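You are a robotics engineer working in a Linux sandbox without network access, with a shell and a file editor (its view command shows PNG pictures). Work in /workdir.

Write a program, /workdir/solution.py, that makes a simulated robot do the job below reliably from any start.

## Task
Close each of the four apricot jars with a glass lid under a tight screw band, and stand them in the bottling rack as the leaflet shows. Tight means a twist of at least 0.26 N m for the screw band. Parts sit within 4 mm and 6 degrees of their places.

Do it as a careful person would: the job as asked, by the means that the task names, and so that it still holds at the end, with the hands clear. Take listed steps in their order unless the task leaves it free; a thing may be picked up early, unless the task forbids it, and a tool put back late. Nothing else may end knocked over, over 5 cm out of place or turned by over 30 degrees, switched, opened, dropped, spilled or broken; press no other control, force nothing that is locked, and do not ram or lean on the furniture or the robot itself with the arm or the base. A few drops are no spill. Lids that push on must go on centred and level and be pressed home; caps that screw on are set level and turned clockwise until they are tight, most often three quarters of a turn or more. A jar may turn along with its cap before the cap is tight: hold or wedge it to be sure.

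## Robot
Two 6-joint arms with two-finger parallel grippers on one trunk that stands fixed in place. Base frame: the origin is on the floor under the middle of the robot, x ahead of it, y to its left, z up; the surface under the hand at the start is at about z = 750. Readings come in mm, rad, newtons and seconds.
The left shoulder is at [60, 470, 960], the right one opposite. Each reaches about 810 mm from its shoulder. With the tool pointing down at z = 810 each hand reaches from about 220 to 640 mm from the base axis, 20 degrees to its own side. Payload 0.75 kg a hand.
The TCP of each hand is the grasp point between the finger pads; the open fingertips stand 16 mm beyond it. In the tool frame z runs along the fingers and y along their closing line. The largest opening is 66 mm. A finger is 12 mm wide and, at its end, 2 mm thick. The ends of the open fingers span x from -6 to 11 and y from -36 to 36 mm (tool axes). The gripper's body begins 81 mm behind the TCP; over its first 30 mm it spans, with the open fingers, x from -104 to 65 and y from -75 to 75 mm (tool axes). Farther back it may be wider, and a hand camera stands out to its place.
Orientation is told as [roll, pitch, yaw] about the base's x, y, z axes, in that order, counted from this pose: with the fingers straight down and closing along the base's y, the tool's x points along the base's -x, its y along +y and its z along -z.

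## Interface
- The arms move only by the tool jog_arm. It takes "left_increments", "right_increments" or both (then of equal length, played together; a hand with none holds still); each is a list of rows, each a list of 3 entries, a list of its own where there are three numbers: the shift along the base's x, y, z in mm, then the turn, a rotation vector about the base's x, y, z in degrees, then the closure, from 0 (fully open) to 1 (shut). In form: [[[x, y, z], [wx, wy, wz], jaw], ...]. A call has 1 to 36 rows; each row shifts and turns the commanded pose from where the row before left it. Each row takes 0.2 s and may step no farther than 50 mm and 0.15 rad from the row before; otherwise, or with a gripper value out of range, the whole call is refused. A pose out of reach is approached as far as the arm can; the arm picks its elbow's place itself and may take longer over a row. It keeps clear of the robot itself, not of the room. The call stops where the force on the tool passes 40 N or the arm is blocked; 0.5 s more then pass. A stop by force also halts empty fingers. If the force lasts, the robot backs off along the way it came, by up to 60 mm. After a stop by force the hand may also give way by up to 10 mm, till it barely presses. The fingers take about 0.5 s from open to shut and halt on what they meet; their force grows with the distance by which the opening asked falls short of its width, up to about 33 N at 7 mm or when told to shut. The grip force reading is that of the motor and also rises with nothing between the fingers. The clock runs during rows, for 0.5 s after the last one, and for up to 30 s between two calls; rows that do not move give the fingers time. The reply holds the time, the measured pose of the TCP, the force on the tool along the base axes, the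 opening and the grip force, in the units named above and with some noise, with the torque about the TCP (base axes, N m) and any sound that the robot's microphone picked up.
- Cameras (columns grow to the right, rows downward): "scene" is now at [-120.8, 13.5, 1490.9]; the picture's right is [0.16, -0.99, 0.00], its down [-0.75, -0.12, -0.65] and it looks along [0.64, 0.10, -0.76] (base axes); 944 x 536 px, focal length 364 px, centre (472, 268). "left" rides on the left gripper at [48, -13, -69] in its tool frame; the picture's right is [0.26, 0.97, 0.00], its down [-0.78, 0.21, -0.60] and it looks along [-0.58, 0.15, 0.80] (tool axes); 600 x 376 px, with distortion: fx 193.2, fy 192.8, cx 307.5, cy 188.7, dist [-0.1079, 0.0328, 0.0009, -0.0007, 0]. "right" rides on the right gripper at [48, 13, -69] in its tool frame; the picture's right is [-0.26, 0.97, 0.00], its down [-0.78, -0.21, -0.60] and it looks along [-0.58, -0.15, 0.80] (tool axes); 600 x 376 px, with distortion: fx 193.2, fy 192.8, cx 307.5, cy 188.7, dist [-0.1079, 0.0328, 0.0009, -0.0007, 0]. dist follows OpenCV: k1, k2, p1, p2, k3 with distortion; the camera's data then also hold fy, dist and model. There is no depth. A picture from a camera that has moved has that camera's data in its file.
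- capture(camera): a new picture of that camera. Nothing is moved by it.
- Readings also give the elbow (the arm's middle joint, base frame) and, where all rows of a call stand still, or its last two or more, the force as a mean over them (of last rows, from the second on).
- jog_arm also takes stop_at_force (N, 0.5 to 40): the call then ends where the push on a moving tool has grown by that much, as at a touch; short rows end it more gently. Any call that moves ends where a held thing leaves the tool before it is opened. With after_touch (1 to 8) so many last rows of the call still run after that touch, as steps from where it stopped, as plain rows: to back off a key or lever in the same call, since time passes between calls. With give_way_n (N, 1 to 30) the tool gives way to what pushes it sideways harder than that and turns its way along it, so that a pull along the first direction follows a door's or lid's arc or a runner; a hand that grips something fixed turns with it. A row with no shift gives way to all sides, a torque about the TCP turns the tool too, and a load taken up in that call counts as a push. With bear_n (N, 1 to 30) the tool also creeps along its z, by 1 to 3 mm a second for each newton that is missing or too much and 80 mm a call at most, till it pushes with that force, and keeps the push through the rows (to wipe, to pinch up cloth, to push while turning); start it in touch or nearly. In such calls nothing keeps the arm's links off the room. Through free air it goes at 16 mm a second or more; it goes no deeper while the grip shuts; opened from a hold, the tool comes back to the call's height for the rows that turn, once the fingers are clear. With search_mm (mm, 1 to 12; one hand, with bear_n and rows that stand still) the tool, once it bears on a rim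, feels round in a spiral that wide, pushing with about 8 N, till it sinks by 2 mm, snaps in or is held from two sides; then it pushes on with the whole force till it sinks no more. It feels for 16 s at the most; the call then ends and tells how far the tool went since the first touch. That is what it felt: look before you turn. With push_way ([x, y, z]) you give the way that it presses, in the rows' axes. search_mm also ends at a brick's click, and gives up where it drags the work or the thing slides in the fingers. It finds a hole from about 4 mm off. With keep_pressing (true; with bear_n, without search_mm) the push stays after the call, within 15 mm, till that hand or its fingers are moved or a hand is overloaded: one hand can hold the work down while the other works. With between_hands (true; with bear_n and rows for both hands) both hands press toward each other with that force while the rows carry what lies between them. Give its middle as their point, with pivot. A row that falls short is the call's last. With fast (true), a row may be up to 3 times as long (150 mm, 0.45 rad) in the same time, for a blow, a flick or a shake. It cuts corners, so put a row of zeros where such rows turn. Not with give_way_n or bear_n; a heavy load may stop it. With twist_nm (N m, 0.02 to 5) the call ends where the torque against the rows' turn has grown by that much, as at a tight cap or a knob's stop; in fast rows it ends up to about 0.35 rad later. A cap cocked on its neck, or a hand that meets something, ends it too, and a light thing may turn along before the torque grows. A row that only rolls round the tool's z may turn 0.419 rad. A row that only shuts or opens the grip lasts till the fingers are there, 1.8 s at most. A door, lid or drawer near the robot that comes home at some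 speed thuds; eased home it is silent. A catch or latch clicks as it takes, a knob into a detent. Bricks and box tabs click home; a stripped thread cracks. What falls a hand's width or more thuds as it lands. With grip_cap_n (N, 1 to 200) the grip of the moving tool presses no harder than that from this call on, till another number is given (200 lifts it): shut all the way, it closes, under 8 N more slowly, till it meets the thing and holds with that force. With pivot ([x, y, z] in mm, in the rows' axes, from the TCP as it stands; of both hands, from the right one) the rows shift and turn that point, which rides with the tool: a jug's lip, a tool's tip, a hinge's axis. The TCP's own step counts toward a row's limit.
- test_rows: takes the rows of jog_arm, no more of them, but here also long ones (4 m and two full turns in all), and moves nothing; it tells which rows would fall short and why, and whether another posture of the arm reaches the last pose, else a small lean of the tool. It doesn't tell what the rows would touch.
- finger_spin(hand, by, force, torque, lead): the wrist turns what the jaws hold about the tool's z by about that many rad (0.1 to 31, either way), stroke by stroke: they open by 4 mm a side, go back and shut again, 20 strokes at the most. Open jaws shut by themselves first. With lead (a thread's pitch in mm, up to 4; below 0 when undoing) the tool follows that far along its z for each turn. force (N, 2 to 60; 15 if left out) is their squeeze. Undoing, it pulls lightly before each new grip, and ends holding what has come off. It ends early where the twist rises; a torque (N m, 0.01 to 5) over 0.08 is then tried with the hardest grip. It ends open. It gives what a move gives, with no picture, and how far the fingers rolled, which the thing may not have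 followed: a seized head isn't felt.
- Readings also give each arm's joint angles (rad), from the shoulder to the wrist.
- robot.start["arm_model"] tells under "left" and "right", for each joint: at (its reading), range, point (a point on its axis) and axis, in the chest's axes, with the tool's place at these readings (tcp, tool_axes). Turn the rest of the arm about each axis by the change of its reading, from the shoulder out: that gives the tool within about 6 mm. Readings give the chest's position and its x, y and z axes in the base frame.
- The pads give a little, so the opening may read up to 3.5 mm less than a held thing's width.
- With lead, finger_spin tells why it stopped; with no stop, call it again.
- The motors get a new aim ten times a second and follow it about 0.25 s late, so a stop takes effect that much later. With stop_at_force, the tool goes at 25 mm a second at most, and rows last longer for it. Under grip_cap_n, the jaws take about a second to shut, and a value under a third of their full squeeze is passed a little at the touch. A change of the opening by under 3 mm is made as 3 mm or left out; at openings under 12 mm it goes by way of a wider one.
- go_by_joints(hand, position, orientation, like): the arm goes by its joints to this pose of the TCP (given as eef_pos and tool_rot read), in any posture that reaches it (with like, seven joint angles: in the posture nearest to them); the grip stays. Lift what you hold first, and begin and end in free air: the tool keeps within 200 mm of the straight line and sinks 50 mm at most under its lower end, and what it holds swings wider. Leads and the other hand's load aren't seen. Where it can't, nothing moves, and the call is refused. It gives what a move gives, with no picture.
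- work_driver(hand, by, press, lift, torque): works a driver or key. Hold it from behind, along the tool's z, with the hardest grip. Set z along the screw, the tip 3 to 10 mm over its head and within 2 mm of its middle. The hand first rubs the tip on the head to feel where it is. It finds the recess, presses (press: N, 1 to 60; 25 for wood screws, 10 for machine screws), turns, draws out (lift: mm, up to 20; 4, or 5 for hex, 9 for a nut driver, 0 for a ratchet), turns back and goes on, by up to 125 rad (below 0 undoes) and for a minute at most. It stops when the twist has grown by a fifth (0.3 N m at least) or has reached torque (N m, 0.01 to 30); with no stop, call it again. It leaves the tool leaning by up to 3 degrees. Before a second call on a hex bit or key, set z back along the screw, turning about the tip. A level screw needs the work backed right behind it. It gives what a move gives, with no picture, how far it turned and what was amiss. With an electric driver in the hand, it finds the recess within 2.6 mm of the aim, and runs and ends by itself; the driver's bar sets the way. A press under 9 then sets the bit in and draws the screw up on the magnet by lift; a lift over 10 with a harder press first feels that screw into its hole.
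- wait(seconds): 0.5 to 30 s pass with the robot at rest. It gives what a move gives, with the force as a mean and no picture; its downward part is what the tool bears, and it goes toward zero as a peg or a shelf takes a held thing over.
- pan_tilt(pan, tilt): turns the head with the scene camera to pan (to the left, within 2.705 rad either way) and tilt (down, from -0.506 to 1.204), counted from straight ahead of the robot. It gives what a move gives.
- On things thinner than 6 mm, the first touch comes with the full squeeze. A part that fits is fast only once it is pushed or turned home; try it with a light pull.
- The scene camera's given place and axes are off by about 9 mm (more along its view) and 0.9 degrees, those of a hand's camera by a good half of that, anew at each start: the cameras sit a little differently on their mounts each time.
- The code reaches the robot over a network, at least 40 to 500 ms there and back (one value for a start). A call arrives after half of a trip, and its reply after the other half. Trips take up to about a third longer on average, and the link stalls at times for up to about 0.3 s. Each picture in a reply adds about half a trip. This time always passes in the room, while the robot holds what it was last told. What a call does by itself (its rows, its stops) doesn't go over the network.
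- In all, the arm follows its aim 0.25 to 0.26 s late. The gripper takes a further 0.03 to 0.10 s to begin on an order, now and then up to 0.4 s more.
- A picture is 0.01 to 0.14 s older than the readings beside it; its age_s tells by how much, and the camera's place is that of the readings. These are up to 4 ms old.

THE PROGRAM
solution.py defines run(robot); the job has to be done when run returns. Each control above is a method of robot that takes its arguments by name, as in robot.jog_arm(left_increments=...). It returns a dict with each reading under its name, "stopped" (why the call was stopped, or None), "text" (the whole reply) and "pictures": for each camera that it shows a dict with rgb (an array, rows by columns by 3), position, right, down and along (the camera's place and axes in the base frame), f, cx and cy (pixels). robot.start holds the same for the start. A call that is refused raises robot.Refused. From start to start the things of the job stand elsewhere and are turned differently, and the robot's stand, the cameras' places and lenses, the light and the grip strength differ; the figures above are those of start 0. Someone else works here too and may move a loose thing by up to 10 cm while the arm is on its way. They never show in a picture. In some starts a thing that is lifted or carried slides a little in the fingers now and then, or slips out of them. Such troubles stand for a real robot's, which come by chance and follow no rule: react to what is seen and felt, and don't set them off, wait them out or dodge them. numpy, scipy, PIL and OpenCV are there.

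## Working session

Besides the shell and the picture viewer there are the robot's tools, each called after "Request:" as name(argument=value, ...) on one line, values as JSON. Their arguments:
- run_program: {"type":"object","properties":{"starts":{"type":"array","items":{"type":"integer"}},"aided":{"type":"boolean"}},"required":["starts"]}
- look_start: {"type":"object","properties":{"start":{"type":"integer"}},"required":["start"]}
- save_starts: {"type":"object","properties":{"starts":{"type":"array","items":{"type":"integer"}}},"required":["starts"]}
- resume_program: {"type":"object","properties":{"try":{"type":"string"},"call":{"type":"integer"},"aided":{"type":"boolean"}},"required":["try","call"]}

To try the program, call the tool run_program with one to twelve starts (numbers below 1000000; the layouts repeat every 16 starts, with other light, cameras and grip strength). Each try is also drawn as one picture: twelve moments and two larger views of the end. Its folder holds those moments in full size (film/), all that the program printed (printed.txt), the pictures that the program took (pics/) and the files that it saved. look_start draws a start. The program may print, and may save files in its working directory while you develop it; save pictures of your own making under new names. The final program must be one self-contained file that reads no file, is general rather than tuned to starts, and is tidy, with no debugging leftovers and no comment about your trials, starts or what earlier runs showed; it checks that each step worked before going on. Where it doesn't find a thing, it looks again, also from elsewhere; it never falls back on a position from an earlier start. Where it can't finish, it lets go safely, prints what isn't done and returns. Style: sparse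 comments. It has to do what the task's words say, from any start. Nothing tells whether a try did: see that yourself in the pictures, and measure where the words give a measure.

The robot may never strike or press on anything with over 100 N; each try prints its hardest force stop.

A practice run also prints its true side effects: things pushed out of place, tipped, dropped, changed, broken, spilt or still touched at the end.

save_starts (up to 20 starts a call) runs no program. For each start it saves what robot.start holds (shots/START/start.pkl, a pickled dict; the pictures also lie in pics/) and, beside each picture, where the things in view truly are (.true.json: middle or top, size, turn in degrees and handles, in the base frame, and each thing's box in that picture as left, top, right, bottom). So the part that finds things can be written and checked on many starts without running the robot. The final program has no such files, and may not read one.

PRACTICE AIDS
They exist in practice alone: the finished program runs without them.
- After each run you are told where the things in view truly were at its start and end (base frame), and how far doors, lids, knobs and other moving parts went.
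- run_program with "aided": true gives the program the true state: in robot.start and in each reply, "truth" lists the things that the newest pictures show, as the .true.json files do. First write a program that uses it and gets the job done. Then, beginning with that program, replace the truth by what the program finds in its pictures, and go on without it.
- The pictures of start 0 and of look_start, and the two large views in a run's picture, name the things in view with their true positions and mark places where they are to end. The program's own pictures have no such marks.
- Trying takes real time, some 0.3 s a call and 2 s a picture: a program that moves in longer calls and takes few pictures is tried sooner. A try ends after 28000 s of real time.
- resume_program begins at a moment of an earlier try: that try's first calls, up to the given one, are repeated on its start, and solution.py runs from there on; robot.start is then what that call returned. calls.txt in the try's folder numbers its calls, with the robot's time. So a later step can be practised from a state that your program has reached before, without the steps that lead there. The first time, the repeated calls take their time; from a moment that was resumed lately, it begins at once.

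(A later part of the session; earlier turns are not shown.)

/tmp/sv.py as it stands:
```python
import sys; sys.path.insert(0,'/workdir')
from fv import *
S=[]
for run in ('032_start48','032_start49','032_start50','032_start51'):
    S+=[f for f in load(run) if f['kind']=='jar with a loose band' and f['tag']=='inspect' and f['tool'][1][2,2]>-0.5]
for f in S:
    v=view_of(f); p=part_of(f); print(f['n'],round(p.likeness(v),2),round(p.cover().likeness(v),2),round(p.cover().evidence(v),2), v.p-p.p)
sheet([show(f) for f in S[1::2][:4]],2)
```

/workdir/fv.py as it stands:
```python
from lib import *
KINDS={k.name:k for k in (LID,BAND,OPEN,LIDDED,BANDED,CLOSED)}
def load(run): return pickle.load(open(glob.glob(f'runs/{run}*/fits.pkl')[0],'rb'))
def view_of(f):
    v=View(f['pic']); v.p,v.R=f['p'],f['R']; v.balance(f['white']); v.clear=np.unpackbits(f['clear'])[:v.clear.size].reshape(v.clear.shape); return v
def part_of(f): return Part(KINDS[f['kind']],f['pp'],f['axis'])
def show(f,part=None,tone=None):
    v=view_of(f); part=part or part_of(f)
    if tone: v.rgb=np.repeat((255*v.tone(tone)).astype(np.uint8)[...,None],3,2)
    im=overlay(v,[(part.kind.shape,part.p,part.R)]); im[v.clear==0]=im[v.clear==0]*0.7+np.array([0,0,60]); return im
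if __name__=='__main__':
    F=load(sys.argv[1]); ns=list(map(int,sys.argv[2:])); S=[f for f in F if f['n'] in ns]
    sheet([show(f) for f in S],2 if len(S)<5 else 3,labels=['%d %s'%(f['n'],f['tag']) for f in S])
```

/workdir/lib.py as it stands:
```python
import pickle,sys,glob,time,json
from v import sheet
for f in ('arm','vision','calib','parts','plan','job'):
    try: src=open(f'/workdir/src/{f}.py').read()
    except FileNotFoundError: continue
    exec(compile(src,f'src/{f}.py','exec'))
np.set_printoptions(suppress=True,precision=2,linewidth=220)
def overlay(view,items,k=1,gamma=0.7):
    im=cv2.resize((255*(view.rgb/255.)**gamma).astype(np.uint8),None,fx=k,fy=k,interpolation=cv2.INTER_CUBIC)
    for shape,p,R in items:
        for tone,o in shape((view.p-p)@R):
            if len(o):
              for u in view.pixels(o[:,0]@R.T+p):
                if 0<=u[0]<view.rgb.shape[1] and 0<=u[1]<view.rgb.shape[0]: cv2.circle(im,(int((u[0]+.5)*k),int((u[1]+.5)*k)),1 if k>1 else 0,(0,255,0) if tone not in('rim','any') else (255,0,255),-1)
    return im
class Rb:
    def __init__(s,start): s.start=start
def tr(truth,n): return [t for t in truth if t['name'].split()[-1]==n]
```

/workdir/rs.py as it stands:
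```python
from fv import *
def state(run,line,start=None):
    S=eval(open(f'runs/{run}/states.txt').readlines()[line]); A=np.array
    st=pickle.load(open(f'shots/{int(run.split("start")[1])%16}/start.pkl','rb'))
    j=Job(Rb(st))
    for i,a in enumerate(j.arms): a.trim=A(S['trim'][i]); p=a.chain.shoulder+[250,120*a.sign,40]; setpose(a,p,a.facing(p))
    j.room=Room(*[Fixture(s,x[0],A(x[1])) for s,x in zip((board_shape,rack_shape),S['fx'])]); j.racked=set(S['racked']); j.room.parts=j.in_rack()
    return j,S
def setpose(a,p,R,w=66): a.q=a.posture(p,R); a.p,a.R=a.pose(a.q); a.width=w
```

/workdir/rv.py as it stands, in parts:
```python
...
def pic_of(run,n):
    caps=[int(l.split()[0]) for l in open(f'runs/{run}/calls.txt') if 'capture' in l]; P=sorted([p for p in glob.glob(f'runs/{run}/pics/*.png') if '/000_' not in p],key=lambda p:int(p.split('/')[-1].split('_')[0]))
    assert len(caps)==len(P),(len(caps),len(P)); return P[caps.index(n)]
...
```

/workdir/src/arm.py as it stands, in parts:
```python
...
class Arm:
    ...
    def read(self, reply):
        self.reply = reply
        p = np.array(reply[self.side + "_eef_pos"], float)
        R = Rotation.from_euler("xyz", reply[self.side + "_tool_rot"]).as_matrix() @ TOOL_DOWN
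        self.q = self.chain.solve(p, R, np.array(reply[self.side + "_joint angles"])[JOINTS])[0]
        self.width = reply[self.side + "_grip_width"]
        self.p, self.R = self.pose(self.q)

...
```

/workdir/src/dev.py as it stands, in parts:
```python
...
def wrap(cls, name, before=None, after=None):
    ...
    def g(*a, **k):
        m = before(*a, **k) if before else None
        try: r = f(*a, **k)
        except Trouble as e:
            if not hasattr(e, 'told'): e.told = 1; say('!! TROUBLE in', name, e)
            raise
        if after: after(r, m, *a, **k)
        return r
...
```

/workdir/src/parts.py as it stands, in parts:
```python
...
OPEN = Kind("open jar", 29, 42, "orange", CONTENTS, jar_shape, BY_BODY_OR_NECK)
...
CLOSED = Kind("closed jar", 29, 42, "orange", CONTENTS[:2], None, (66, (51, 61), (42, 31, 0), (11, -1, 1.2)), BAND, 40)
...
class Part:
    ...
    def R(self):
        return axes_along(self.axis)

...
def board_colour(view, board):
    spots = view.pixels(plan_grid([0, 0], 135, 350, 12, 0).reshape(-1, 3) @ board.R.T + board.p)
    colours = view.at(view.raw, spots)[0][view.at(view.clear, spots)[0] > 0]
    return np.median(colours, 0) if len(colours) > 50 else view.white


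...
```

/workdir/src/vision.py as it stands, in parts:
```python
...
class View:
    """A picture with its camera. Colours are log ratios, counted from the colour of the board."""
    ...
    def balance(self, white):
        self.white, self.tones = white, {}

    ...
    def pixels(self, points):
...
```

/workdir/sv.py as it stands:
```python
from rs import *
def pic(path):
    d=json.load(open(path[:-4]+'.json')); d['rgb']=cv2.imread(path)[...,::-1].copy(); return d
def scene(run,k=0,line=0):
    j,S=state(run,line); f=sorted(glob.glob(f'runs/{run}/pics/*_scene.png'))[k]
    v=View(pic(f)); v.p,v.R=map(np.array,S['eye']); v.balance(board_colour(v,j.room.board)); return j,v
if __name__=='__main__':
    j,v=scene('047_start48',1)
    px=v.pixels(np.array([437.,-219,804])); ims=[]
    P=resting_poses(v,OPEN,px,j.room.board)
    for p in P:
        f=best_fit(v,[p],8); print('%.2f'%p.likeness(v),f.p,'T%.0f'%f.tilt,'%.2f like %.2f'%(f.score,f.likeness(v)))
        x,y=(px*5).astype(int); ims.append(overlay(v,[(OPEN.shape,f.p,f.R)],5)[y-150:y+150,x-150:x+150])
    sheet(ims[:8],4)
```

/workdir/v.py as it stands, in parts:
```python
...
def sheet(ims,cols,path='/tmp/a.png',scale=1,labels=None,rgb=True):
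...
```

```bash
cd /workdir; for d in runs/054*/; do echo "== $(basename $d)"; grep -a "!!\|reviewed" $d/log.txt | sed 's/!! TROUBLE in //' | awk '{k=$3" "$4" "$5" "$6" "$7" "$8" "$9" "$10; if (k!=p && k!=p2 && k!=p3) print; p3=p2; p2=p; p=k}' | cut -c1-170 | head -28; done
```

```text
== 054_start144
 165 #125 !! DROP glass lid [331.5 -34.9 898.6] height 139 w 0.0 rack [509.1 -56.9 762. ]
 165 #125 travel the arm was stopped
 172 #131 !! LANDED [([521, 137, 772], 0), ([398, -313, 772], 0), ([441, 184, 772], 0), ([321, -204, 760], 0)]
 176 #134 inspect the jar with a loose band is not where it was
 176 #135 inspect the jar with a lid is not where it was
 176 #136 reviewed open jar [316.2  -0.9 792. ] T0 s1.42 jar err [ 0.2 -0.1  0. ] T0 y116
 396 #283 !! DROP closed jar [402.6 -16.3 868. ] height 64 w 0.0 rack [509.1 -56.9 762. ]
 396 #283 travel the arm was stopped
 404 #289 !! LANDED [([492, 302, 804], 0), ([320, -20, 778], 90), ([420, 106, 804], 0), ([434, -220, 804], 0)]
 408 #292 inspect the closed jar is not where it was
 408 #293 inspect the jar with a lid is not where it was
 408 #294 reviewed open jar [ 439.5 -216.8  804. ] T0 s1.35 jar err [1.1 1.2 0. ] T0 y111
 413 #297 !! shift
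 423 #303 approach the open jar is out of reach
 436 #312 inspect the jar with a loose band is not where it was
 436 #313 inspect the jar with a lid is not where it was
 436 #314 reviewed open jar [ 439.5 -217.4  804. ] T0 s1.23 jar err [1.1 0.6 0. ] T0 y111
 440 #317 !! shift
 457 #329 approach the open jar keeps moving
 469 #338 inspect the jar with a loose band is not where it was
 469 #339 inspect the jar with a lid is not where it was
 469 #340 reviewed open jar [ 440.6 -216.   804. ] T0 s1.28 jar err [2.2 1.9 0. ] T0 y111
 473 #343 !! shift
 490 #355 approach the open jar keeps moving
 502 #364 inspect the jar with a loose band is not where it was
 502 #365 inspect the jar with a lid is not where it was
 502 #366 reviewed open jar [ 440.8 -215.8  804. ] T0 s1.28 jar err [2.4 2.1 0. ] T0 y111
 506 #369 !! shift
== 054_start145
 152 #99 !! DROP open jar [ 542.8 -113.5  901.3] height 97 w 0.0 rack [558.   -5.6 762. ]
 152 #99 travel the arm was stopped
 161 #106 !! LANDED [([614, 146, 804], 0), ([488, -142, 790], 90), ([432, 151, 804], 0), ([434, -197, 804], 0)]
 166 #109 inspect the jar with a loose band is not where it was
 166 #110 inspect the jar with a lid is not where it was
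 166 #111 reviewed open jar [ 489.4 -136.9  801.3] T68 s1.08 jar err [-2.4  1.2 11.3] T90 y-19
 203 #130 approach the open jar keeps moving
 217 #139 inspect the jar with a loose band is not where it was
 217 #140 inspect the jar with a lid is not where it was
 217 #141 reviewed open jar [ 491.1 -139.5  790.2] T85 s1.21 jar err [-0.8 -1.5  0.2] T90 y-19
 223 #144 approach the open jar is out of reach
 232 #149 inspect the jar with a loose band is not where it was
 232 #150 inspect the jar with a lid is not where it was
 232 #151 reviewed open jar [ 491.4 -139.3  790.4] T85 s1.23 jar err [-0.4 -1.2  0.4] T90 y-19
 238 #154 approach the open jar is out of reach
 247 #159 inspect the jar with a loose band is not where it was
 247 #160 inspect the jar with a lid is not where it was
 247 #161 reviewed open jar [ 491.2 -139.   790.8] T85 s1.22 jar err [-0.7 -1.   0.8] T90 y-19
 252 #164 approach the open jar is out of reach
 261 #169 inspect the jar with a loose band is not where it was
 261 #170 inspect the jar with a lid is not where it was
 261 #171 reviewed open jar [ 491.2 -139.5  790.8] T85 s1.22 jar err [-0.7 -1.4  0.8] T90 y-19
 267 #174 approach the open jar is out of reach
 276 #179 inspect the jar with a loose band is not where it was
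 276 #180 inspect the jar with a lid is not where it was
 276 #181 reviewed open jar [ 491.4 -139.2  790.1] T85 s1.23 jar err [-0.5 -1.2  0.1] T90 y-19
 282 #184 approach the open jar is out of reach
== 054_start146
 352 #253 !! DROP closed jar [509.   65.6 913.5] height 110 w 0.0 rack [503.  143.8 762. ]
 352 #253 travel the arm was stopped
 359 #259 !! LANDED [([618, 385, 804], 0), ([556, -89, 804], 0), ([378, 325, 804], 0), ([500, 122, 820], 89)]
 363 #262 inspect the closed jar is not where it was
 363 #263 inspect the jar with a lid is not where it was
 363 #264 reviewed open jar [499.6 111.  812.1] T73 s0.76 jar err [  1.9 -14.4  -7.9] T89 y10
 385 #279 approach the open jar is out of reach
 395 #287 !! COVER False None
 395 #288 inspect the jar with a lid is not where it was
 395 #289 reviewed open jar [499.4 117.8 822.1] T91 s1.03 jar err [ 1.7 -7.6  2.1] T89 y10
 401 #292 approach the open jar is out of reach
 409 #298 !! COVER False None
 409 #299 inspect the jar with a lid is not where it was
 409 #300 reviewed open jar [499.7 123.8 815.6] T82 s1.02 jar err [ 1.9 -1.6 -4.4] T89 y10
 419 #306 approach the open jar is out of reach
 429 #314 !! COVER False None
 429 #315 inspect the jar with a lid is not where it was
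 429 #316 reviewed open jar [498.3 126.3 820.4] T86 s1.08 jar err [0.6 0.9 0.4] T89 y10
 474 #350 inspect the open jar is not where it was
 488 #359 inspect the jar with a loose band is not where it was
 488 #360 inspect the jar with a lid is not where it was
 488 #361 reviewed open jar [334.3 -29.1 792. ] T0 s0.89 jar err [ 0.8 -6.7 13. ] T90 y-160
 541 #403 !! COVER False None
 541 #405 inspect the open jar is not where it was
 541 #405 reviewed None
 547 #408 !! shift
== 054_start147
 329 #235 !! DROP closed jar [418.7  -9.  907.6] height 104 w 0.0 rack [509.8  92.1 762. ]
 329 #235 travel the arm was stopped
 337 #241 !! LANDED [([636, 257, 804], 0), ([667, -163, 804], 0), ([203, -75, 779], 90), ([475, -70, 804], 0)]
 342 #244 inspect the closed jar is not where it was
 342 #245 inspect the jar with a lid is not where it was
 342 #246 inspect the open jar is not where it was
 342 #246 reviewed None
 584 #405 !! DROP closed jar [435.4  -9.4 922.3] height 118 w 0.0 rack [509.8  92.1 762. ]
 584 #405 travel the arm was stopped
 592 #411 !! LANDED [([425, -11, 807], 7), ([667, -163, 804], 0), ([203, -75, 779], 90), ([475, -71, 804], 0)]
 597 #414 reviewed closed jar [430.6 -16.3 804. ] T0 s1.21 jar err [ 1.4 -7.6 -3. ] T7 y-48
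 653 #456 rack_jar the jar does not stand in its cup
 663 #463 inspect the closed jar is not where it was
 663 #464 inspect the jar with a lid is not where it was
 663 #465 reviewed open jar [561.5  42.2 796.3] T99 s0.78 jar err [ -0.8   2.1 -20.7] T22 y-52
 668 #468 approach the open jar is out of reach
 678 #474 reviewed jar with a loose band [571.4  29.8 804. ] T0 s0.79 jar err [  9.2 -10.3 -13. ] T22 y-52
 709 #496 travel the arm was stopped
 735 #517 inspect the jar with a loose band is not where it was
 735 #518 inspect the jar with a lid is not where it was
 735 #519 inspect the open jar is not where it was
 735 #519 reviewed None
 739 #522 !! shift
 785 #551 lower the arm was stopped
 796 #560 stand the open jar did not come down
 934 #661 !! DROP screw band [383.9 110.9 880. ] height 109 w 0.0 rack [510.9  91.9 762. ]
 934 #661 travel the arm was stopped
 942 #667 !! LANDED [([422, 85, 790], 140), ([203, -115, 778], 90), ([300, -212, 778], 90), ([501, -266, 771], 0)]
== 054_start148
 185 #123 !! DROP glass lid [362.7 104.2 871.5] height 111 w 0.0 rack [557.6  84.8 762. ]
 185 #123 travel the arm was stopped
 193 #129 !! LANDED [([615, 505, 760], 0), ([618, -113, 772], 0), ([377, 43, 760], 0), ([684, -251, 772], 0)]
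 198 #132 inspect the jar with a loose band is not where it was
 198 #133 inspect the jar with a lid is not where it was
 198 #134 reviewed open jar [321.   -1.3 792. ] T0 s1.43 jar err [ 0.4 -1.   0. ] T0 y59
 737 #449 !! DROP closed jar [517.1  29.3 959.9] height 156 w 0.0 rack [557.6  84.8 762. ]
 737 #449 travel the arm was stopped
 746 #455 !! LANDED [([510, 58, 817], 75), ([702, -156, 804], 0), ([600, 44, 808], 0), ([560, -334, 789], 73)]
 751 #458 inspect the closed jar is not where it was
 751 #459 inspect the jar with a lid is not where it was
 751 #460 reviewed open jar [518.4  45.8 801.4] T84 s0.91 jar err [  6.3  -7.4 -15.6] T75 y147
 757 #463 approach the open jar is out of reach
 766 #469 !! COVER False None
 766 #470 inspect the jar with a lid is not where it was
 766 #471 reviewed open jar [519.   45.1 804.4] T79 s0.92 jar err [  6.9  -8.1 -12.6] T75 y147
 778 #477 inspect the open jar is not where it was
 788 #485 !! COVER False None
 788 #486 inspect the jar with a lid is not where it was
 788 #487 reviewed open jar [518.9  35.3 806. ] T73 s0.74 jar err [  6.8 -17.9 -11. ] T75 y147
 800 #493 approach the open jar is out of reach
 811 #500 inspect the jar with a loose band is not where it was
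 811 #501 inspect the jar with a lid is not where it was
 811 #502 reviewed open jar [516.6  35.6 803.6] T68 s0.77 jar err [  4.5 -17.6 -13.4] T75 y147
 823 #508 approach the open jar is out of reach
 834 #515 inspect the jar with a loose band is not where it was
 834 #516 inspect the jar with a lid is not where it was
 834 #517 reviewed open jar [521.   40.6 798.1] T81 s0.87 jar err [  8.9 -12.6 -18.9] T75 y147
== 054_start150
 473 #261 inspect the open jar is not where it was
 519 #285 !! DROP open jar [ 441.2 -250.8  936.6] height 133 w 0.0 rack [ 503.3 -161.7  762. ]
 519 #285 travel the arm was stopped
 528 #291 !! LANDED [([619, 321, 792], 0), ([657, -470, 804], 0), ([550, -205, 808], 0), ([442, -281, 792], 95)]
 533 #294 inspect the jar with a loose band is not where it was
 533 #295 inspect the jar with a lid is not where it was
 533 #296 reviewed open jar [ 442.4 -283.5  789.4] T102 s1.23 jar err [ 1.8 -0.8 -2.6] T95 y176
 905 #494 !! DROP open jar [556.  216.6 837.2] height 45 w 47.5 rack [ 503.4 -161.8  762. ]
 905 #494 travel the arm was stopped
 918 #502 lower the arm was stopped
 950 #522 !! LANDED [([286, 235, 778], 90), ([657, -470, 804], 0), ([550, -205, 808], 0), ([549, -114, 808], 0)]
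 955 #525 inspect the jar with a loose band is not where it was
 955 #526 inspect the jar with a lid is not where it was
 955 #527 reviewed open jar [283.8 234.5 781.8] T96 s1.19 jar err [-2.5  0.7  3.8] T90 y59
1600 #865 !! DROP closed jar [422.3 -73.7 898.3] height 94 w 0.0 rack [ 504.2 -160.3  762. ]
1600 #865 travel the arm was stopped
1609 #871 !! LANDED [([460, -204, 808], 0), ([224, -126, 778], 90), ([550, -205, 808], 0), ([549, -114, 808], 0)]
1615 #874 inspect the closed jar is not where it was
1615 #875 inspect the jar with a lid is not where it was
1615 #876 inspect the open jar is not where it was
1615 #876 reviewed None
1684 #909 approach the open jar is out of reach
== 054_start151
 147 #99 !! DROP open jar [ 372.5 -125.2  873.5] height 70 w 0.0 rack [502.4 -63.6 762. ]
 147 #99 travel the arm was stopped
 155 #105 !! LANDED [([502, 268, 804], 0), ([666, -350, 804], 0), ([520, 360, 792], 0), ([255, -94, 779], 90)]
 160 #108 inspect the jar with a loose band is not where it was
 160 #109 inspect the jar with a lid is not where it was
 160 #110 reviewed open jar [248.3 -96.5 778.8] T97 s1.11 jar err [-3.3 -0.6 -0.2] T90 y128
 166 #113 approach the open jar is out of reach
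 175 #118 inspect the jar with a loose band is not where it was
 175 #119 inspect the jar with a lid is not where it was
 175 #120 reviewed open jar [252.1 -95.3 776.7] T95 s1.08 jar err [ 0.5  0.7 -2.3] T90 y128
 181 #123 approach the open jar is out of reach
 190 #128 inspect the jar with a loose band is not where it was
 190 #129 inspect the jar with a lid is not where it was
 190 #130 reviewed open jar [251.9 -95.2 776.3] T94 s1.14 jar err [ 0.2  0.8 -2.7] T90 y128
 196 #133 approach the open jar is out of reach
 205 #138 inspect the jar with a loose band is not where it was
 205 #139 inspect the jar with a lid is not where it was
 205 #140 reviewed open jar [251.3 -96.3 777.9] T93 s1.21 jar err [-0.4 -0.3 -1.1] T90 y128
 211 #143 approach the open jar is out of reach
 220 #148 inspect the jar with a loose band is not where it was
 220 #149 inspect the jar with a lid is not where it was
 220 #150 reviewed open jar [251.6 -96.6 778.3] T93 s1.23 jar err [-0.1 -0.6 -0.7] T90 y128
 226 #153 approach the open jar is out of reach
 234 #158 inspect the jar with a loose band is not where it was
 234 #159 inspect the jar with a lid is not where it was
 234 #160 reviewed open jar [251.4 -96.5 778.5] T92 s1.26 jar err [-0.3 -0.6 -0.5] T90 y128
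 240 #163 approach the open jar is out of reach
== 054_start152
 222 #147 !! DROP screw band [355.  -26.4 906.5] height 147 w 0.0 rack [512.3 -13.1 762. ]
 222 #147 travel the arm was stopped
 230 #153 !! LANDED [([580, 320, 771], 0), ([675, -292, 769], 24), ([464, 295, 771], 0), ([340, -68, 759], 180)]
 235 #156 inspect the jar with a loose band is not where it was
 235 #158 reviewed jar with a lid [319.8   0.9 792. ] T0 s1.40 jar err [-1.   0.5  0. ] T0 y133
 805 #497 !! DROP glass lid [395.9 108.1 879.8] height 108 w 0.0 rack [512.6 -13.8 762. ]
 805 #497 travel the arm was stopped
 814 #503 !! LANDED [([388, 111, 772], 0), ([551, 35, 854], 0), ([550, -54, 854], 0), ([654, -172, 772], 0)]
 818 #507 !! COVER False None
 818 #508 inspect the jar with a lid is not where it was
 818 #509 reviewed open jar [320.2  78.7 792. ] T0 s1.40 jar err [0.3 0.3 0. ] T0 y-76
 929 #577 put_on the screw band does not go on
 956 #595 inspect the jar with a loose band is not where it was
 956 #597 reviewed jar with a lid [320.5  75.4 792. ] T0 s1.44 jar err [-0.5 -1.  -0. ] T0 y-78
1043 #653 reviewed jar with a lid [320.3  72.5 792. ] T0 s1.44 jar err [-0.6 -0.9 -0. ] T0 y-79
1223 #752 lift the arm was stopped
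1236 #761 reviewed closed jar [318.   69.1 792. ] T0 s1.21 jar err [-1.   0.7 -0. ] T0 y-82
1266 #780 !! DROP closed jar [426.6 -19.1 875.8] height 72 w 0.0 rack [512.6 -13.8 762. ]
1266 #780 travel the arm was stopped
1275 #786 !! LANDED [([551, 34, 808], 0), ([550, -54, 808], 0), ([228, -84, 778], 90), ([537, -342, 804], 0)]
1280 #789 reviewed closed jar [235.4 -87.1 779. ] T91 s1.19 jar err [ 0.7 -0.6  1. ] T90 y-150
1285 #792 approach the closed jar is out of reach
1294 #797 reviewed closed jar [235.5 -87.1 778.4] T91 s1.20 jar err [ 0.8 -0.7  0.4] T90 y-150
1307 #805 reviewed closed jar [235.8 -87.1 777.7] T92 s1.23 jar err [ 1.1 -0.7 -0.3] T90 y-150
1321 #813 reviewed closed jar [235.6 -86.9 778.8] T91 s1.15 jar err [ 0.9 -0.4  0.8] T90 y-150
1338 #824 reviewed closed jar [235.3 -87.3 779.4] T91 s1.15 jar err [ 0.6 -0.8  1.4] T90 y-150
== 054_start154
 441 #272 !! DROP open jar [349.4 162.7 849.1] height 57 w 0.0 rack [510.2  91.3 762. ]
 441 #272 travel the arm was stopped
 449 #278 !! LANDED [([280, 163, 779], 90), ([513, -76, 804], 0), ([552, 45, 808], 0), ([392, -139, 804], 0)]
 454 #281 inspect the jar with a loose band is not where it was
 454 #282 inspect the jar with a lid is not where it was
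 454 #283 reviewed open jar [281.6 163.3 776.9] T104 s1.07 jar err [-2.2 -0.6 -2.1] T90 y86
 460 #286 approach the open jar is out of reach
 469 #291 inspect the jar with a loose band is not where it was
 469 #292 inspect the jar with a lid is not where it was
 469 #293 reviewed open jar [283.3 162.9 775. ] T94 s1.17 jar err [-0.5 -1.  -4. ] T90 y86
 757 #464 !! DROP closed jar [343.3   0.2 846. ] height 54 w 0.0 rack [510.2  91.3 762. ]
 757 #464 travel the arm was stopped
 765 #470 !! LANDED [([340, 0, 792], 0), ([513, -76, 804], 0), ([552, 45, 808], 0), ([392, -139, 804], 0)]
 770 #473 reviewed closed jar [343.7   0.8 792. ] T0 s1.32 jar err [-0.9 -0.4 -0. ] T0 y168
1183 #731 !! DROP glass lid [413.4 412.3 844.1] height 72 w 0.0 rack [509.2  91.5 762. ]
1183 #731 travel the arm was stopped
1190 #737 !! LANDED [([461, 45, 854], 0), ([551, 134, 854], 0), ([408, 400, 772], 0), ([551, 44, 854], 0)]
1195 #740 inspect the jar with a loose band is not where it was
1195 #741 inspect the jar with a lid is not where it was
1195 #742 reviewed open jar [321.1   2.2 792. ] T0 s1.46 jar err [-0.5  0.1  0. ] T0 y-88
1441 #886 !! DROP closed jar [384.9  35.9 922.4] height 118 w 0.0 rack [509.2  91.5 762. ]
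1441 #886 travel the arm was stopped
1449 #892 !! LANDED [([551, 134, 808], 0), ([416, -28, 791], 90), ([552, 45, 808], 0), ([461, 44, 808], 0)]
1453 #895 reviewed closed jar [419.  -28.1 797. ] T84 s1.01 jar err [-1.7 -1.7  6. ] T90 y-154
== 054_start156
 149 #100 !! DROP open jar [368.2 -89.1 880.3] height 88 w 0.0 rack [509.1 -55.5 762. ]
 149 #100 travel the arm was stopped
 157 #106 !! LANDED [([514, 346, 792], 0), ([295, -138, 779], 90), ([583, 157, 804], 0), ([526, -374, 804], 0)]
 161 #109 inspect the jar with a loose band is not where it was
 161 #110 inspect the jar with a lid is not where it was
 161 #111 reviewed open jar [ 315.  -126.3  792. ] T0 s0.75 jar err [15.4  8.7 13. ] T90 y-57
 205 #141 !! COVER False None
 205 #141 put_on the glass lid did not stay on
 219 #150 inspect the jar with a loose band is not where it was
 219 #151 inspect the jar with a lid is not where it was
 219 #152 reviewed open jar [ 296.7 -131.2  777.7] T90 s1.18 jar err [-0.9  0.8 -0.3] T90 y-57
 255 #173 travel the arm was stopped
 291 #198 inspect the jar with a loose band is not where it was
 291 #199 inspect the jar with a lid is not where it was
 291 #200 reviewed open jar [ 340.2 -170.2  792. ] T0 s1.35 jar err [-0.6  1.5  0. ] T0 y-136
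 362 #248 !! DROP screw band [ 389.4 -184.8  912. ] height 141 w 0.0 rack [509.1 -55.5 762. ]
 362 #248 travel the arm was stopped
 370 #254 !! LANDED [([580, 270, 771], 0), ([643, -374, 771], 0), ([390, 314, 767], 19), ([398, -191, 771], 0)]
 374 #257 inspect the jar with a loose band is not where it was
 374 #259 reviewed jar with a lid [ 339.2 -170.1  792. ] T0 s1.29 jar err [-1.7  1.6  0. ] T0 y-136
 671 #443 !! DROP screw band [352.8 -28.  914.6] height 156 w 0.0 rack [508.6 -55.7 762. ]
 671 #443 travel the arm was stopped
 679 #449 !! LANDED [([580, 270, 771], 0), ([550, -104, 848], 0), ([390, 314, 767], 19), ([362, -70, 769], 159)]
 684 #452 inspect the jar with a loose band is not where it was
 684 #454 reviewed jar with a lid [317.5  -1.5 792. ] T0 s1.38 jar err [-2.1 -0.7  0. ] T0 y-123
1018 #660 !! COVER True askew
1047 #681 approach the screw band keeps moving
1057 #689 reviewed jar with a loose band [318.4  99.1 792. ] T0 s0.90 jar err [-1.5 -0.   0. ] T0 y-135
== 054_start157
 166 #122 !! DROP glass lid [526.6 266.9 880.4] height 108 w 0.0 rack [508.8  43.3 762. ]
 166 #122 travel the arm was stopped
 173 #128 !! LANDED [([525, 263, 772], 0), ([494, -285, 772], 0), ([618, 462, 760], 0), ([657, -103, 772], 0)]
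 178 #131 inspect the jar with a loose band is not where it was
 178 #132 inspect the jar with a lid is not where it was
 178 #133 reviewed open jar [321.4   2.1 792. ] T0 s1.41 jar err [-0.4 -0.7  0. ] T0 y108
 399 #271 !! DROP closed jar [476.7  15.7 881.2] height 77 w 0.0 rack [508.8  43.3 762. ]
 399 #271 travel the arm was stopped
 406 #277 !! LANDED [([397, 486, 778], 90), ([377, -268, 804], 0), ([429, 191, 804], 0), ([453, -14, 818], 78)]
 411 #280 inspect the closed jar is not where it was
 411 #281 inspect the jar with a lid is not where it was
 411 #282 reviewed open jar [ 384.6 -267.3  804. ] T0 s1.45 jar err [ 0.3 -0.9  0. ] T0 y20
 666 #445 !! DROP closed jar [510.9  14.8 912.6] height 109 w 0.0 rack [508.8  43.3 762. ]
 666 #445 travel the arm was stopped
 673 #451 !! LANDED [([397, 486, 778], 90), ([581, -70, 802], 106), ([429, 191, 804], 0), ([457, -20, 816], 50)]
 678 #454 inspect the closed jar is not where it was
 678 #455 inspect the jar with a lid is not where it was
 678 #456 reviewed open jar [430.2 192.9 804. ] T0 s1.55 jar err [-0.2 -0.3 -0. ] T0 y-119
 928 #616 !! DROP closed jar [348.9 -11.6 844.1] height 52 w 0.0 rack [508.8  43.3 762. ]
 928 #616 travel the arm was stopped
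 936 #622 !! LANDED [([397, 486, 778], 90), ([581, -70, 802], 106), ([258, 87, 778], 90), ([457, -20, 816], 50)]
 942 #625 reviewed closed jar [465.2 -20.1 808.9] T63 s1.01 jar err [ 4.1 -2.7 -7.1] T50 y92
 953 #631 inspect the closed jar is not where it was
 964 #638 reviewed closed jar [462.9 -15.6 812.6] T64 s1.05 jar err [ 1.8  1.8 -3.4] T50 y92
1127 #746 pick the fingers did not get round the glass lid
1140 #756 reviewed jar with a loose band [320.3 -16.7 792. ] T0 s1.07 jar err [-1.7  1.5 -0. ] T0 y-37
1523 #1010 approach the open jar is out of reach
1627 #1076 approach the open jar keeps moving
== 054_start158
 134 #97 !! DROP open jar [ 503.7 -142.7  941.4] height 137 w 0.0 rack [554.7 -15.7 762. ]
 134 #97 travel the arm was stopped
 142 #103 !! LANDED [([434, 252, 804], 0), ([429, -180, 790], 90), ([548, 154, 804], 0), ([525, -170, 804], 0)]
 146 #107 !! COVER False None
 146 #108 inspect the jar with a lid is not where it was
 146 #109 reviewed open jar [ 522.7 -176.5  804. ] T0 s1.16 jar err [ 0.8 -1.  -0. ] T0 y-90
 435 #297 !! DROP open jar [376.4 191.6 841.8] height 50 w 0.0 rack [554.9 -16.1 762. ]
 435 #297 travel the arm was stopped
 443 #303 !! LANDED [([375, 195, 792], 0), ([429, -180, 790], 90), ([548, 154, 804], 0), ([600, -55, 808], 0)]
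 447 #306 inspect the jar with a loose band is not where it was
 447 #307 inspect the jar with a lid is not where it was
 447 #308 reviewed open jar [375.4 191.1 792. ] T0 s1.46 jar err [-0.8 -0.1  0. ] T0 y-66
 649 #441 !! DROP closed jar [450.4 130.6 909.7] height 106 w 0.0 rack [554.9 -16.1 762. ]
 649 #441 travel the arm was stopped
 657 #447 !! LANDED [([503, 117, 806], 61), ([429, -180, 790], 90), ([550, 156, 805], 2), ([600, -55, 808], 0)]
 661 #450 inspect the closed jar is not where it was
 661 #451 inspect the jar with a lid is not where it was
 661 #452 reviewed open jar [ 428.6 -184.6  787.2] T98 s0.97 jar err [ 2.9 -0.2 -2.8] T90 y68
 967 #650 !! DROP open jar [418.  139.4 902.6] height 111 w 0.0 rack [554.9 -16.1 762. ]
 967 #650 travel the arm was stopped
 974 #656 !! LANDED [([525, 125, 790], 90), ([602, 34, 808], 0), ([332, 133, 779], 90), ([600, -55, 808], 0)]
 980 #659 inspect the jar with a loose band is not where it was
 980 #660 inspect the jar with a lid is not where it was
 980 #661 reviewed open jar [522.7 124.1 796.2] T72 s0.74 jar err [-2.7  4.6  6.2] T90 y-105
 985 #664 approach the open jar is out of reach
 994 #669 inspect the jar with a loose band is not where it was
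 994 #670 inspect the jar with a lid is not where it was
 994 #671 reviewed open jar [525.  117.4 797.6] T77 s0.87 jar err [-0.4 -2.   7.6] T90 y-105
```

```bash
cd /workdir; cat rv.py; sed -n 10,40p lib.py; cat v.py; ls runs/054_start144/pics | head -8; ls runs/054_start144/pics | grep -c scene; grep -a "^ *40[0-9] " runs/054_start144/log.txt | cut -c1-200; ls runs/054_start144/pics | grep "scene.png" | tr '\n' ' '
```

```text
from sv import *
def pic_of(run,n):
    caps=[int(l.split()[0]) for l in open(f'runs/{run}/calls.txt') if 'capture' in l]; P=sorted([p for p in glob.glob(f'runs/{run}/pics/*.png') if '/000_' not in p],key=lambda p:int(p.split('/')[-1].split('_')[0]))
    assert len(caps)==len(P),(len(caps),len(P)); return P[caps.index(n)]
def hand_view(run,n,side):
    "the view of a hand's picture taken at call n, with that run's trims"
    lines=[eval(l) for l in open(f'runs/{run}/states.txt')]; k=max([i for i,s in enumerate(lines) if s['n']<=n]); j,S=state(run,k)
    i=int(side=='right'); arm=j.arms[i]; arm.mount=tuple(map(np.array,S['mount'][i])); arm.white=np.array(S['white'][i])
    m=[m for m in pickle.load(open(f'runs/{run}/moves.pkl','rb')) if m['side']==side and m['n']<=n][-1]; arm.q=m['q']; arm.width=m['w']
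    f=pic_of(run,n); v=arm.view_of(pic(f)); arm.q=v.q; arm.p,arm.R=arm.pose(v.q)
    return j,arm,v
    for shape,p,R in items:
        for tone,o in shape((view.p-p)@R):
            if len(o):
              for u in view.pixels(o[:,0]@R.T+p):
                if 0<=u[0]<view.rgb.shape[1] and 0<=u[1]<view.rgb.shape[0]: cv2.circle(im,(int((u[0]+.5)*k),int((u[1]+.5)*k)),1 if k>1 else 0,(0,255,0) if tone not in('rim','any') else (255,0,255),-1)
    return im
class Rb:
    def __init__(s,start): s.start=start
def tr(truth,n): return [t for t in truth if t['name'].split()[-1]==n]
import cv2,numpy as np
def sheet(ims,cols,path='/tmp/a.png',scale=1,labels=None,rgb=True):
    out=[]
    for i,im in enumerate(ims):
        im=np.ascontiguousarray(im[...,::-1] if rgb else im)
        if scale!=1: im=cv2.resize(im,None,fx=scale,fy=scale,interpolation=cv2.INTER_CUBIC if scale>1 else cv2.INTER_AREA)
        else: im=im.copy()
        cv2.putText(im,str(labels[i] if labels is not None else i),(5,18),0,0.6,(0,255,255),2); out.append(im)
    while len(out)%cols: out.append(np.zeros_like(out[0]))
    cv2.imwrite(path,np.vstack([np.hstack(out[i:i+cols]) for i in range(0,len(out),cols)]))
000_left.json
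000_left.png
000_right.json
000_right.png
000_scene.json
000_scene.png
007_scene.json
007_scene.png
96
 404 #289 survey J(452,-223)0.9<BAD e14 T0> j(422,108)1.3 j(492,305)1.4 b(687,-203,T22)1.4 b(670,-328)1.7 b(582,273)1.7 l(401,-311)1.6 l(441,186)1.6 l(522,139)1.6 j(326,-17)1.0<BAD e14 T90> DOUBT rack
 404 #289 !! LANDED [([492, 302, 804], 0), ([320, -20, 778], 90), ([420, 106, 804], 0), ([434, -220, 804], 0)]
 404 #289 review
 408 #292 !! TROUBLE in inspect the closed jar is not where it was
 408 #293 !! TROUBLE in inspect the jar with a lid is not where it was
 408 #294   inspect r open jar [ 439.5 -216.8  804. ] T0 s1.35 jar err [1.1 1.2 0. ] T0 y111 change 14.5
 408 #294 reviewed open jar [ 439.5 -216.8  804. ] T0 s1.35 jar err [1.1 1.2 0. ] T0 y111
000_scene.png 007_scene.png 008_scene.png 091_scene.png 092_scene.png 1029_scene.png 1055_scene.png 1064_scene.png 1073_scene.png 1082_scene.png 1091_scene.png 1100_scene.png 1109_scene.png 125_scene.png 154_scene.png 162_scene.png 191_scene.png 220_scene.png 302_scene.png 325_scene.png 333_scene.png 345_scene.png 353_scene.png 372_scene.png 380_scene.png 398_scene.png 406_scene.png 424_scene.png 433_scene.png 467_scene.png 493_scene.png 501_scene.png 529_scene.png 557_scene.png 621_scene.png 648_scene.png 671_scene.png 679_scene.png 706_scene.png 733_scene.png 759_scene.png 823_scene.png 850_scene.png 876_scene.png 893_scene.png 901_scene.png 927_scene.png 965_scene.png 
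```

```bash
cd /workdir; cat sv.py; cat > dset.py <<'E'
# head views taken right after each forced drop, with the true poses
from rv import *
import re
def lying_axis(t,T):
    a=np.radians(t['yaw']+90); return np.array([np.cos(a),np.sin(a),0])
def cases():
    out=[]
    for d in sorted(glob.glob('runs/054*')):
        run=d[5:]; log=open(d+'/log.txt').read().split('\n'); S=[eval(l) for l in open(d+'/states.txt')]
        for i,l in enumerate(log):
            if '!! DROP' in l and 'jar' in l:
                land=next(x for x in log[i:] if 'LANDED' in x); n=int(land.split('#')[1].split()[0]); k=max(j for j,s in enumerate(S) if s['n']<=n)
                out.append(dict(run=run,n=n,k=k,kind=CLOSED if 'closed' in l else OPEN,at=np.array(l.split('[')[1].split(']')[0].split(),float),jars=eval(land.split('LANDED')[1])))
    return out
def head(c):
    j,S=state(c['run'],c['k']); j.room.span=S['span']; v=View(pic(pic_of(c['run'],c['n']))); v.p,v.R=j.eye; v.balance(board_colour(v,j.room.board)); j.B=np.array(S['B'])
    j.racked=set(S['racked']); return j,v
def world(j,p): return j.room.board.p+j.room.board.R@(np.array(p)-j.B)
if __name__=='__main__':
    ims=[];lab=[]
    for c in cases():
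        j,v=head(c); L=[x for x in c['jars'] if x[1]>5]
        if not L: continue
        p=min(L,key=lambda x:np.linalg.norm((x[0]-c['at'])[:2]))[0]; u=np.int32(v.pixels(world(j,p)))
        im=(255*(np.pad(v.rgb,((50,50),(50,50),(0,0)))/255.)**0.7).astype(np.uint8)
        ims.append(im[u[1]+10:u[1]+90,u[0]+5:u[0]+95]); lab.append('%s %d %s'%(c['run'][-3:],c['n'],c['kind'].name[0]))
    sheet(ims,6,scale=2.5,labels=lab)
E
python3 dset.py
```

```text
from rs import *
def pic(path):
    d=json.load(open(path[:-4]+'.json')); d['rgb']=cv2.imread(path)[...,::-1].copy(); return d
def scene(run,k=0,line=0):
    j,S=state(run,line); f=sorted(glob.glob(f'runs/{run}/pics/*_scene.png'))[k]
    v=View(pic(f)); v.p,v.R=map(np.array,S['eye']); v.balance(board_colour(v,j.room.board)); return j,v
if __name__=='__main__':
    j,v=scene('047_start48',1)
    px=v.pixels(np.array([437.,-219,804])); ims=[]
    P=resting_poses(v,OPEN,px,j.room.board)
    for p in P:
        f=best_fit(v,[p],8); print('%.2f'%p.likeness(v),f.p,'T%.0f'%f.tilt,'%.2f like %.2f'%(f.score,f.likeness(v)))
        x,y=(px*5).astype(int); ims.append(overlay(v,[(OPEN.shape,f.p,f.R)],5)[y-150:y+150,x-150:x+150])
    sheet(ims[:8],4)Traceback (most recent call last):
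  File "/workdir/dset.py", line 22, in <module>
    j,v=head(c); L=[x for x in c['jars'] if x[1]>5]
        ~~~~^^^
  File "/workdir/dset.py", line 16, in head
    j,S=state(c['run'],c['k']); j.room.span=S['span']; v=View(pic(pic_of(c['run'],c['n']))); v.p,v.R=j.eye; v.balance(board_colour(v,j.room.board)); j.B=np.array(S['B'])
                                                                                             ^^^^^^^
TypeError: cannot unpack non-iterable NoneType object
```

View /tmp/a.png

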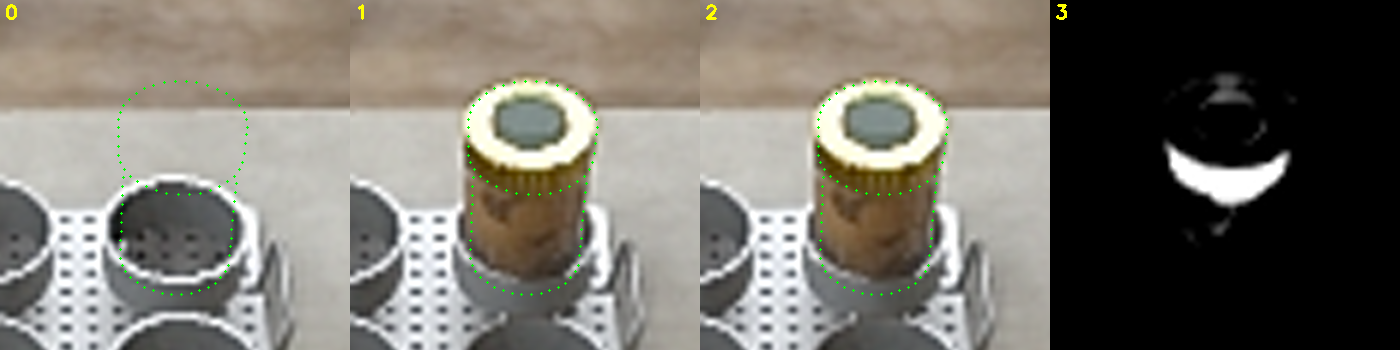

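```bash
cd /workdir; cat rs.py; sed -i "s/v.p,v.R=j.eye;/v.p,v.R=j.eye=tuple(map(np.array,S['eye']));/" dset.py; python3 dset.py
```

```text
from fv import *
def state(run,line,start=None):
    S=eval(open(f'runs/{run}/states.txt').readlines()[line]); A=np.array
    st=pickle.load(open(f'shots/{int(run.split("start")[1])%16}/start.pkl','rb'))
    j=Job(Rb(st))
    for i,a in enumerate(j.arms): a.trim=A(S['trim'][i]); p=a.chain.shoulder+[250,120*a.sign,40]; setpose(a,p,a.facing(p))
    j.room=Room(*[Fixture(s,x[0],A(x[1])) for s,x in zip((board_shape,rack_shape),S['fx'])]); j.racked=set(S['racked']); j.room.parts=j.in_rack()
    return j,S
def setpose(a,p,R,w=66): a.q=a.posture(p,R); a.p,a.R=a.pose(a.q); a.width=w
```

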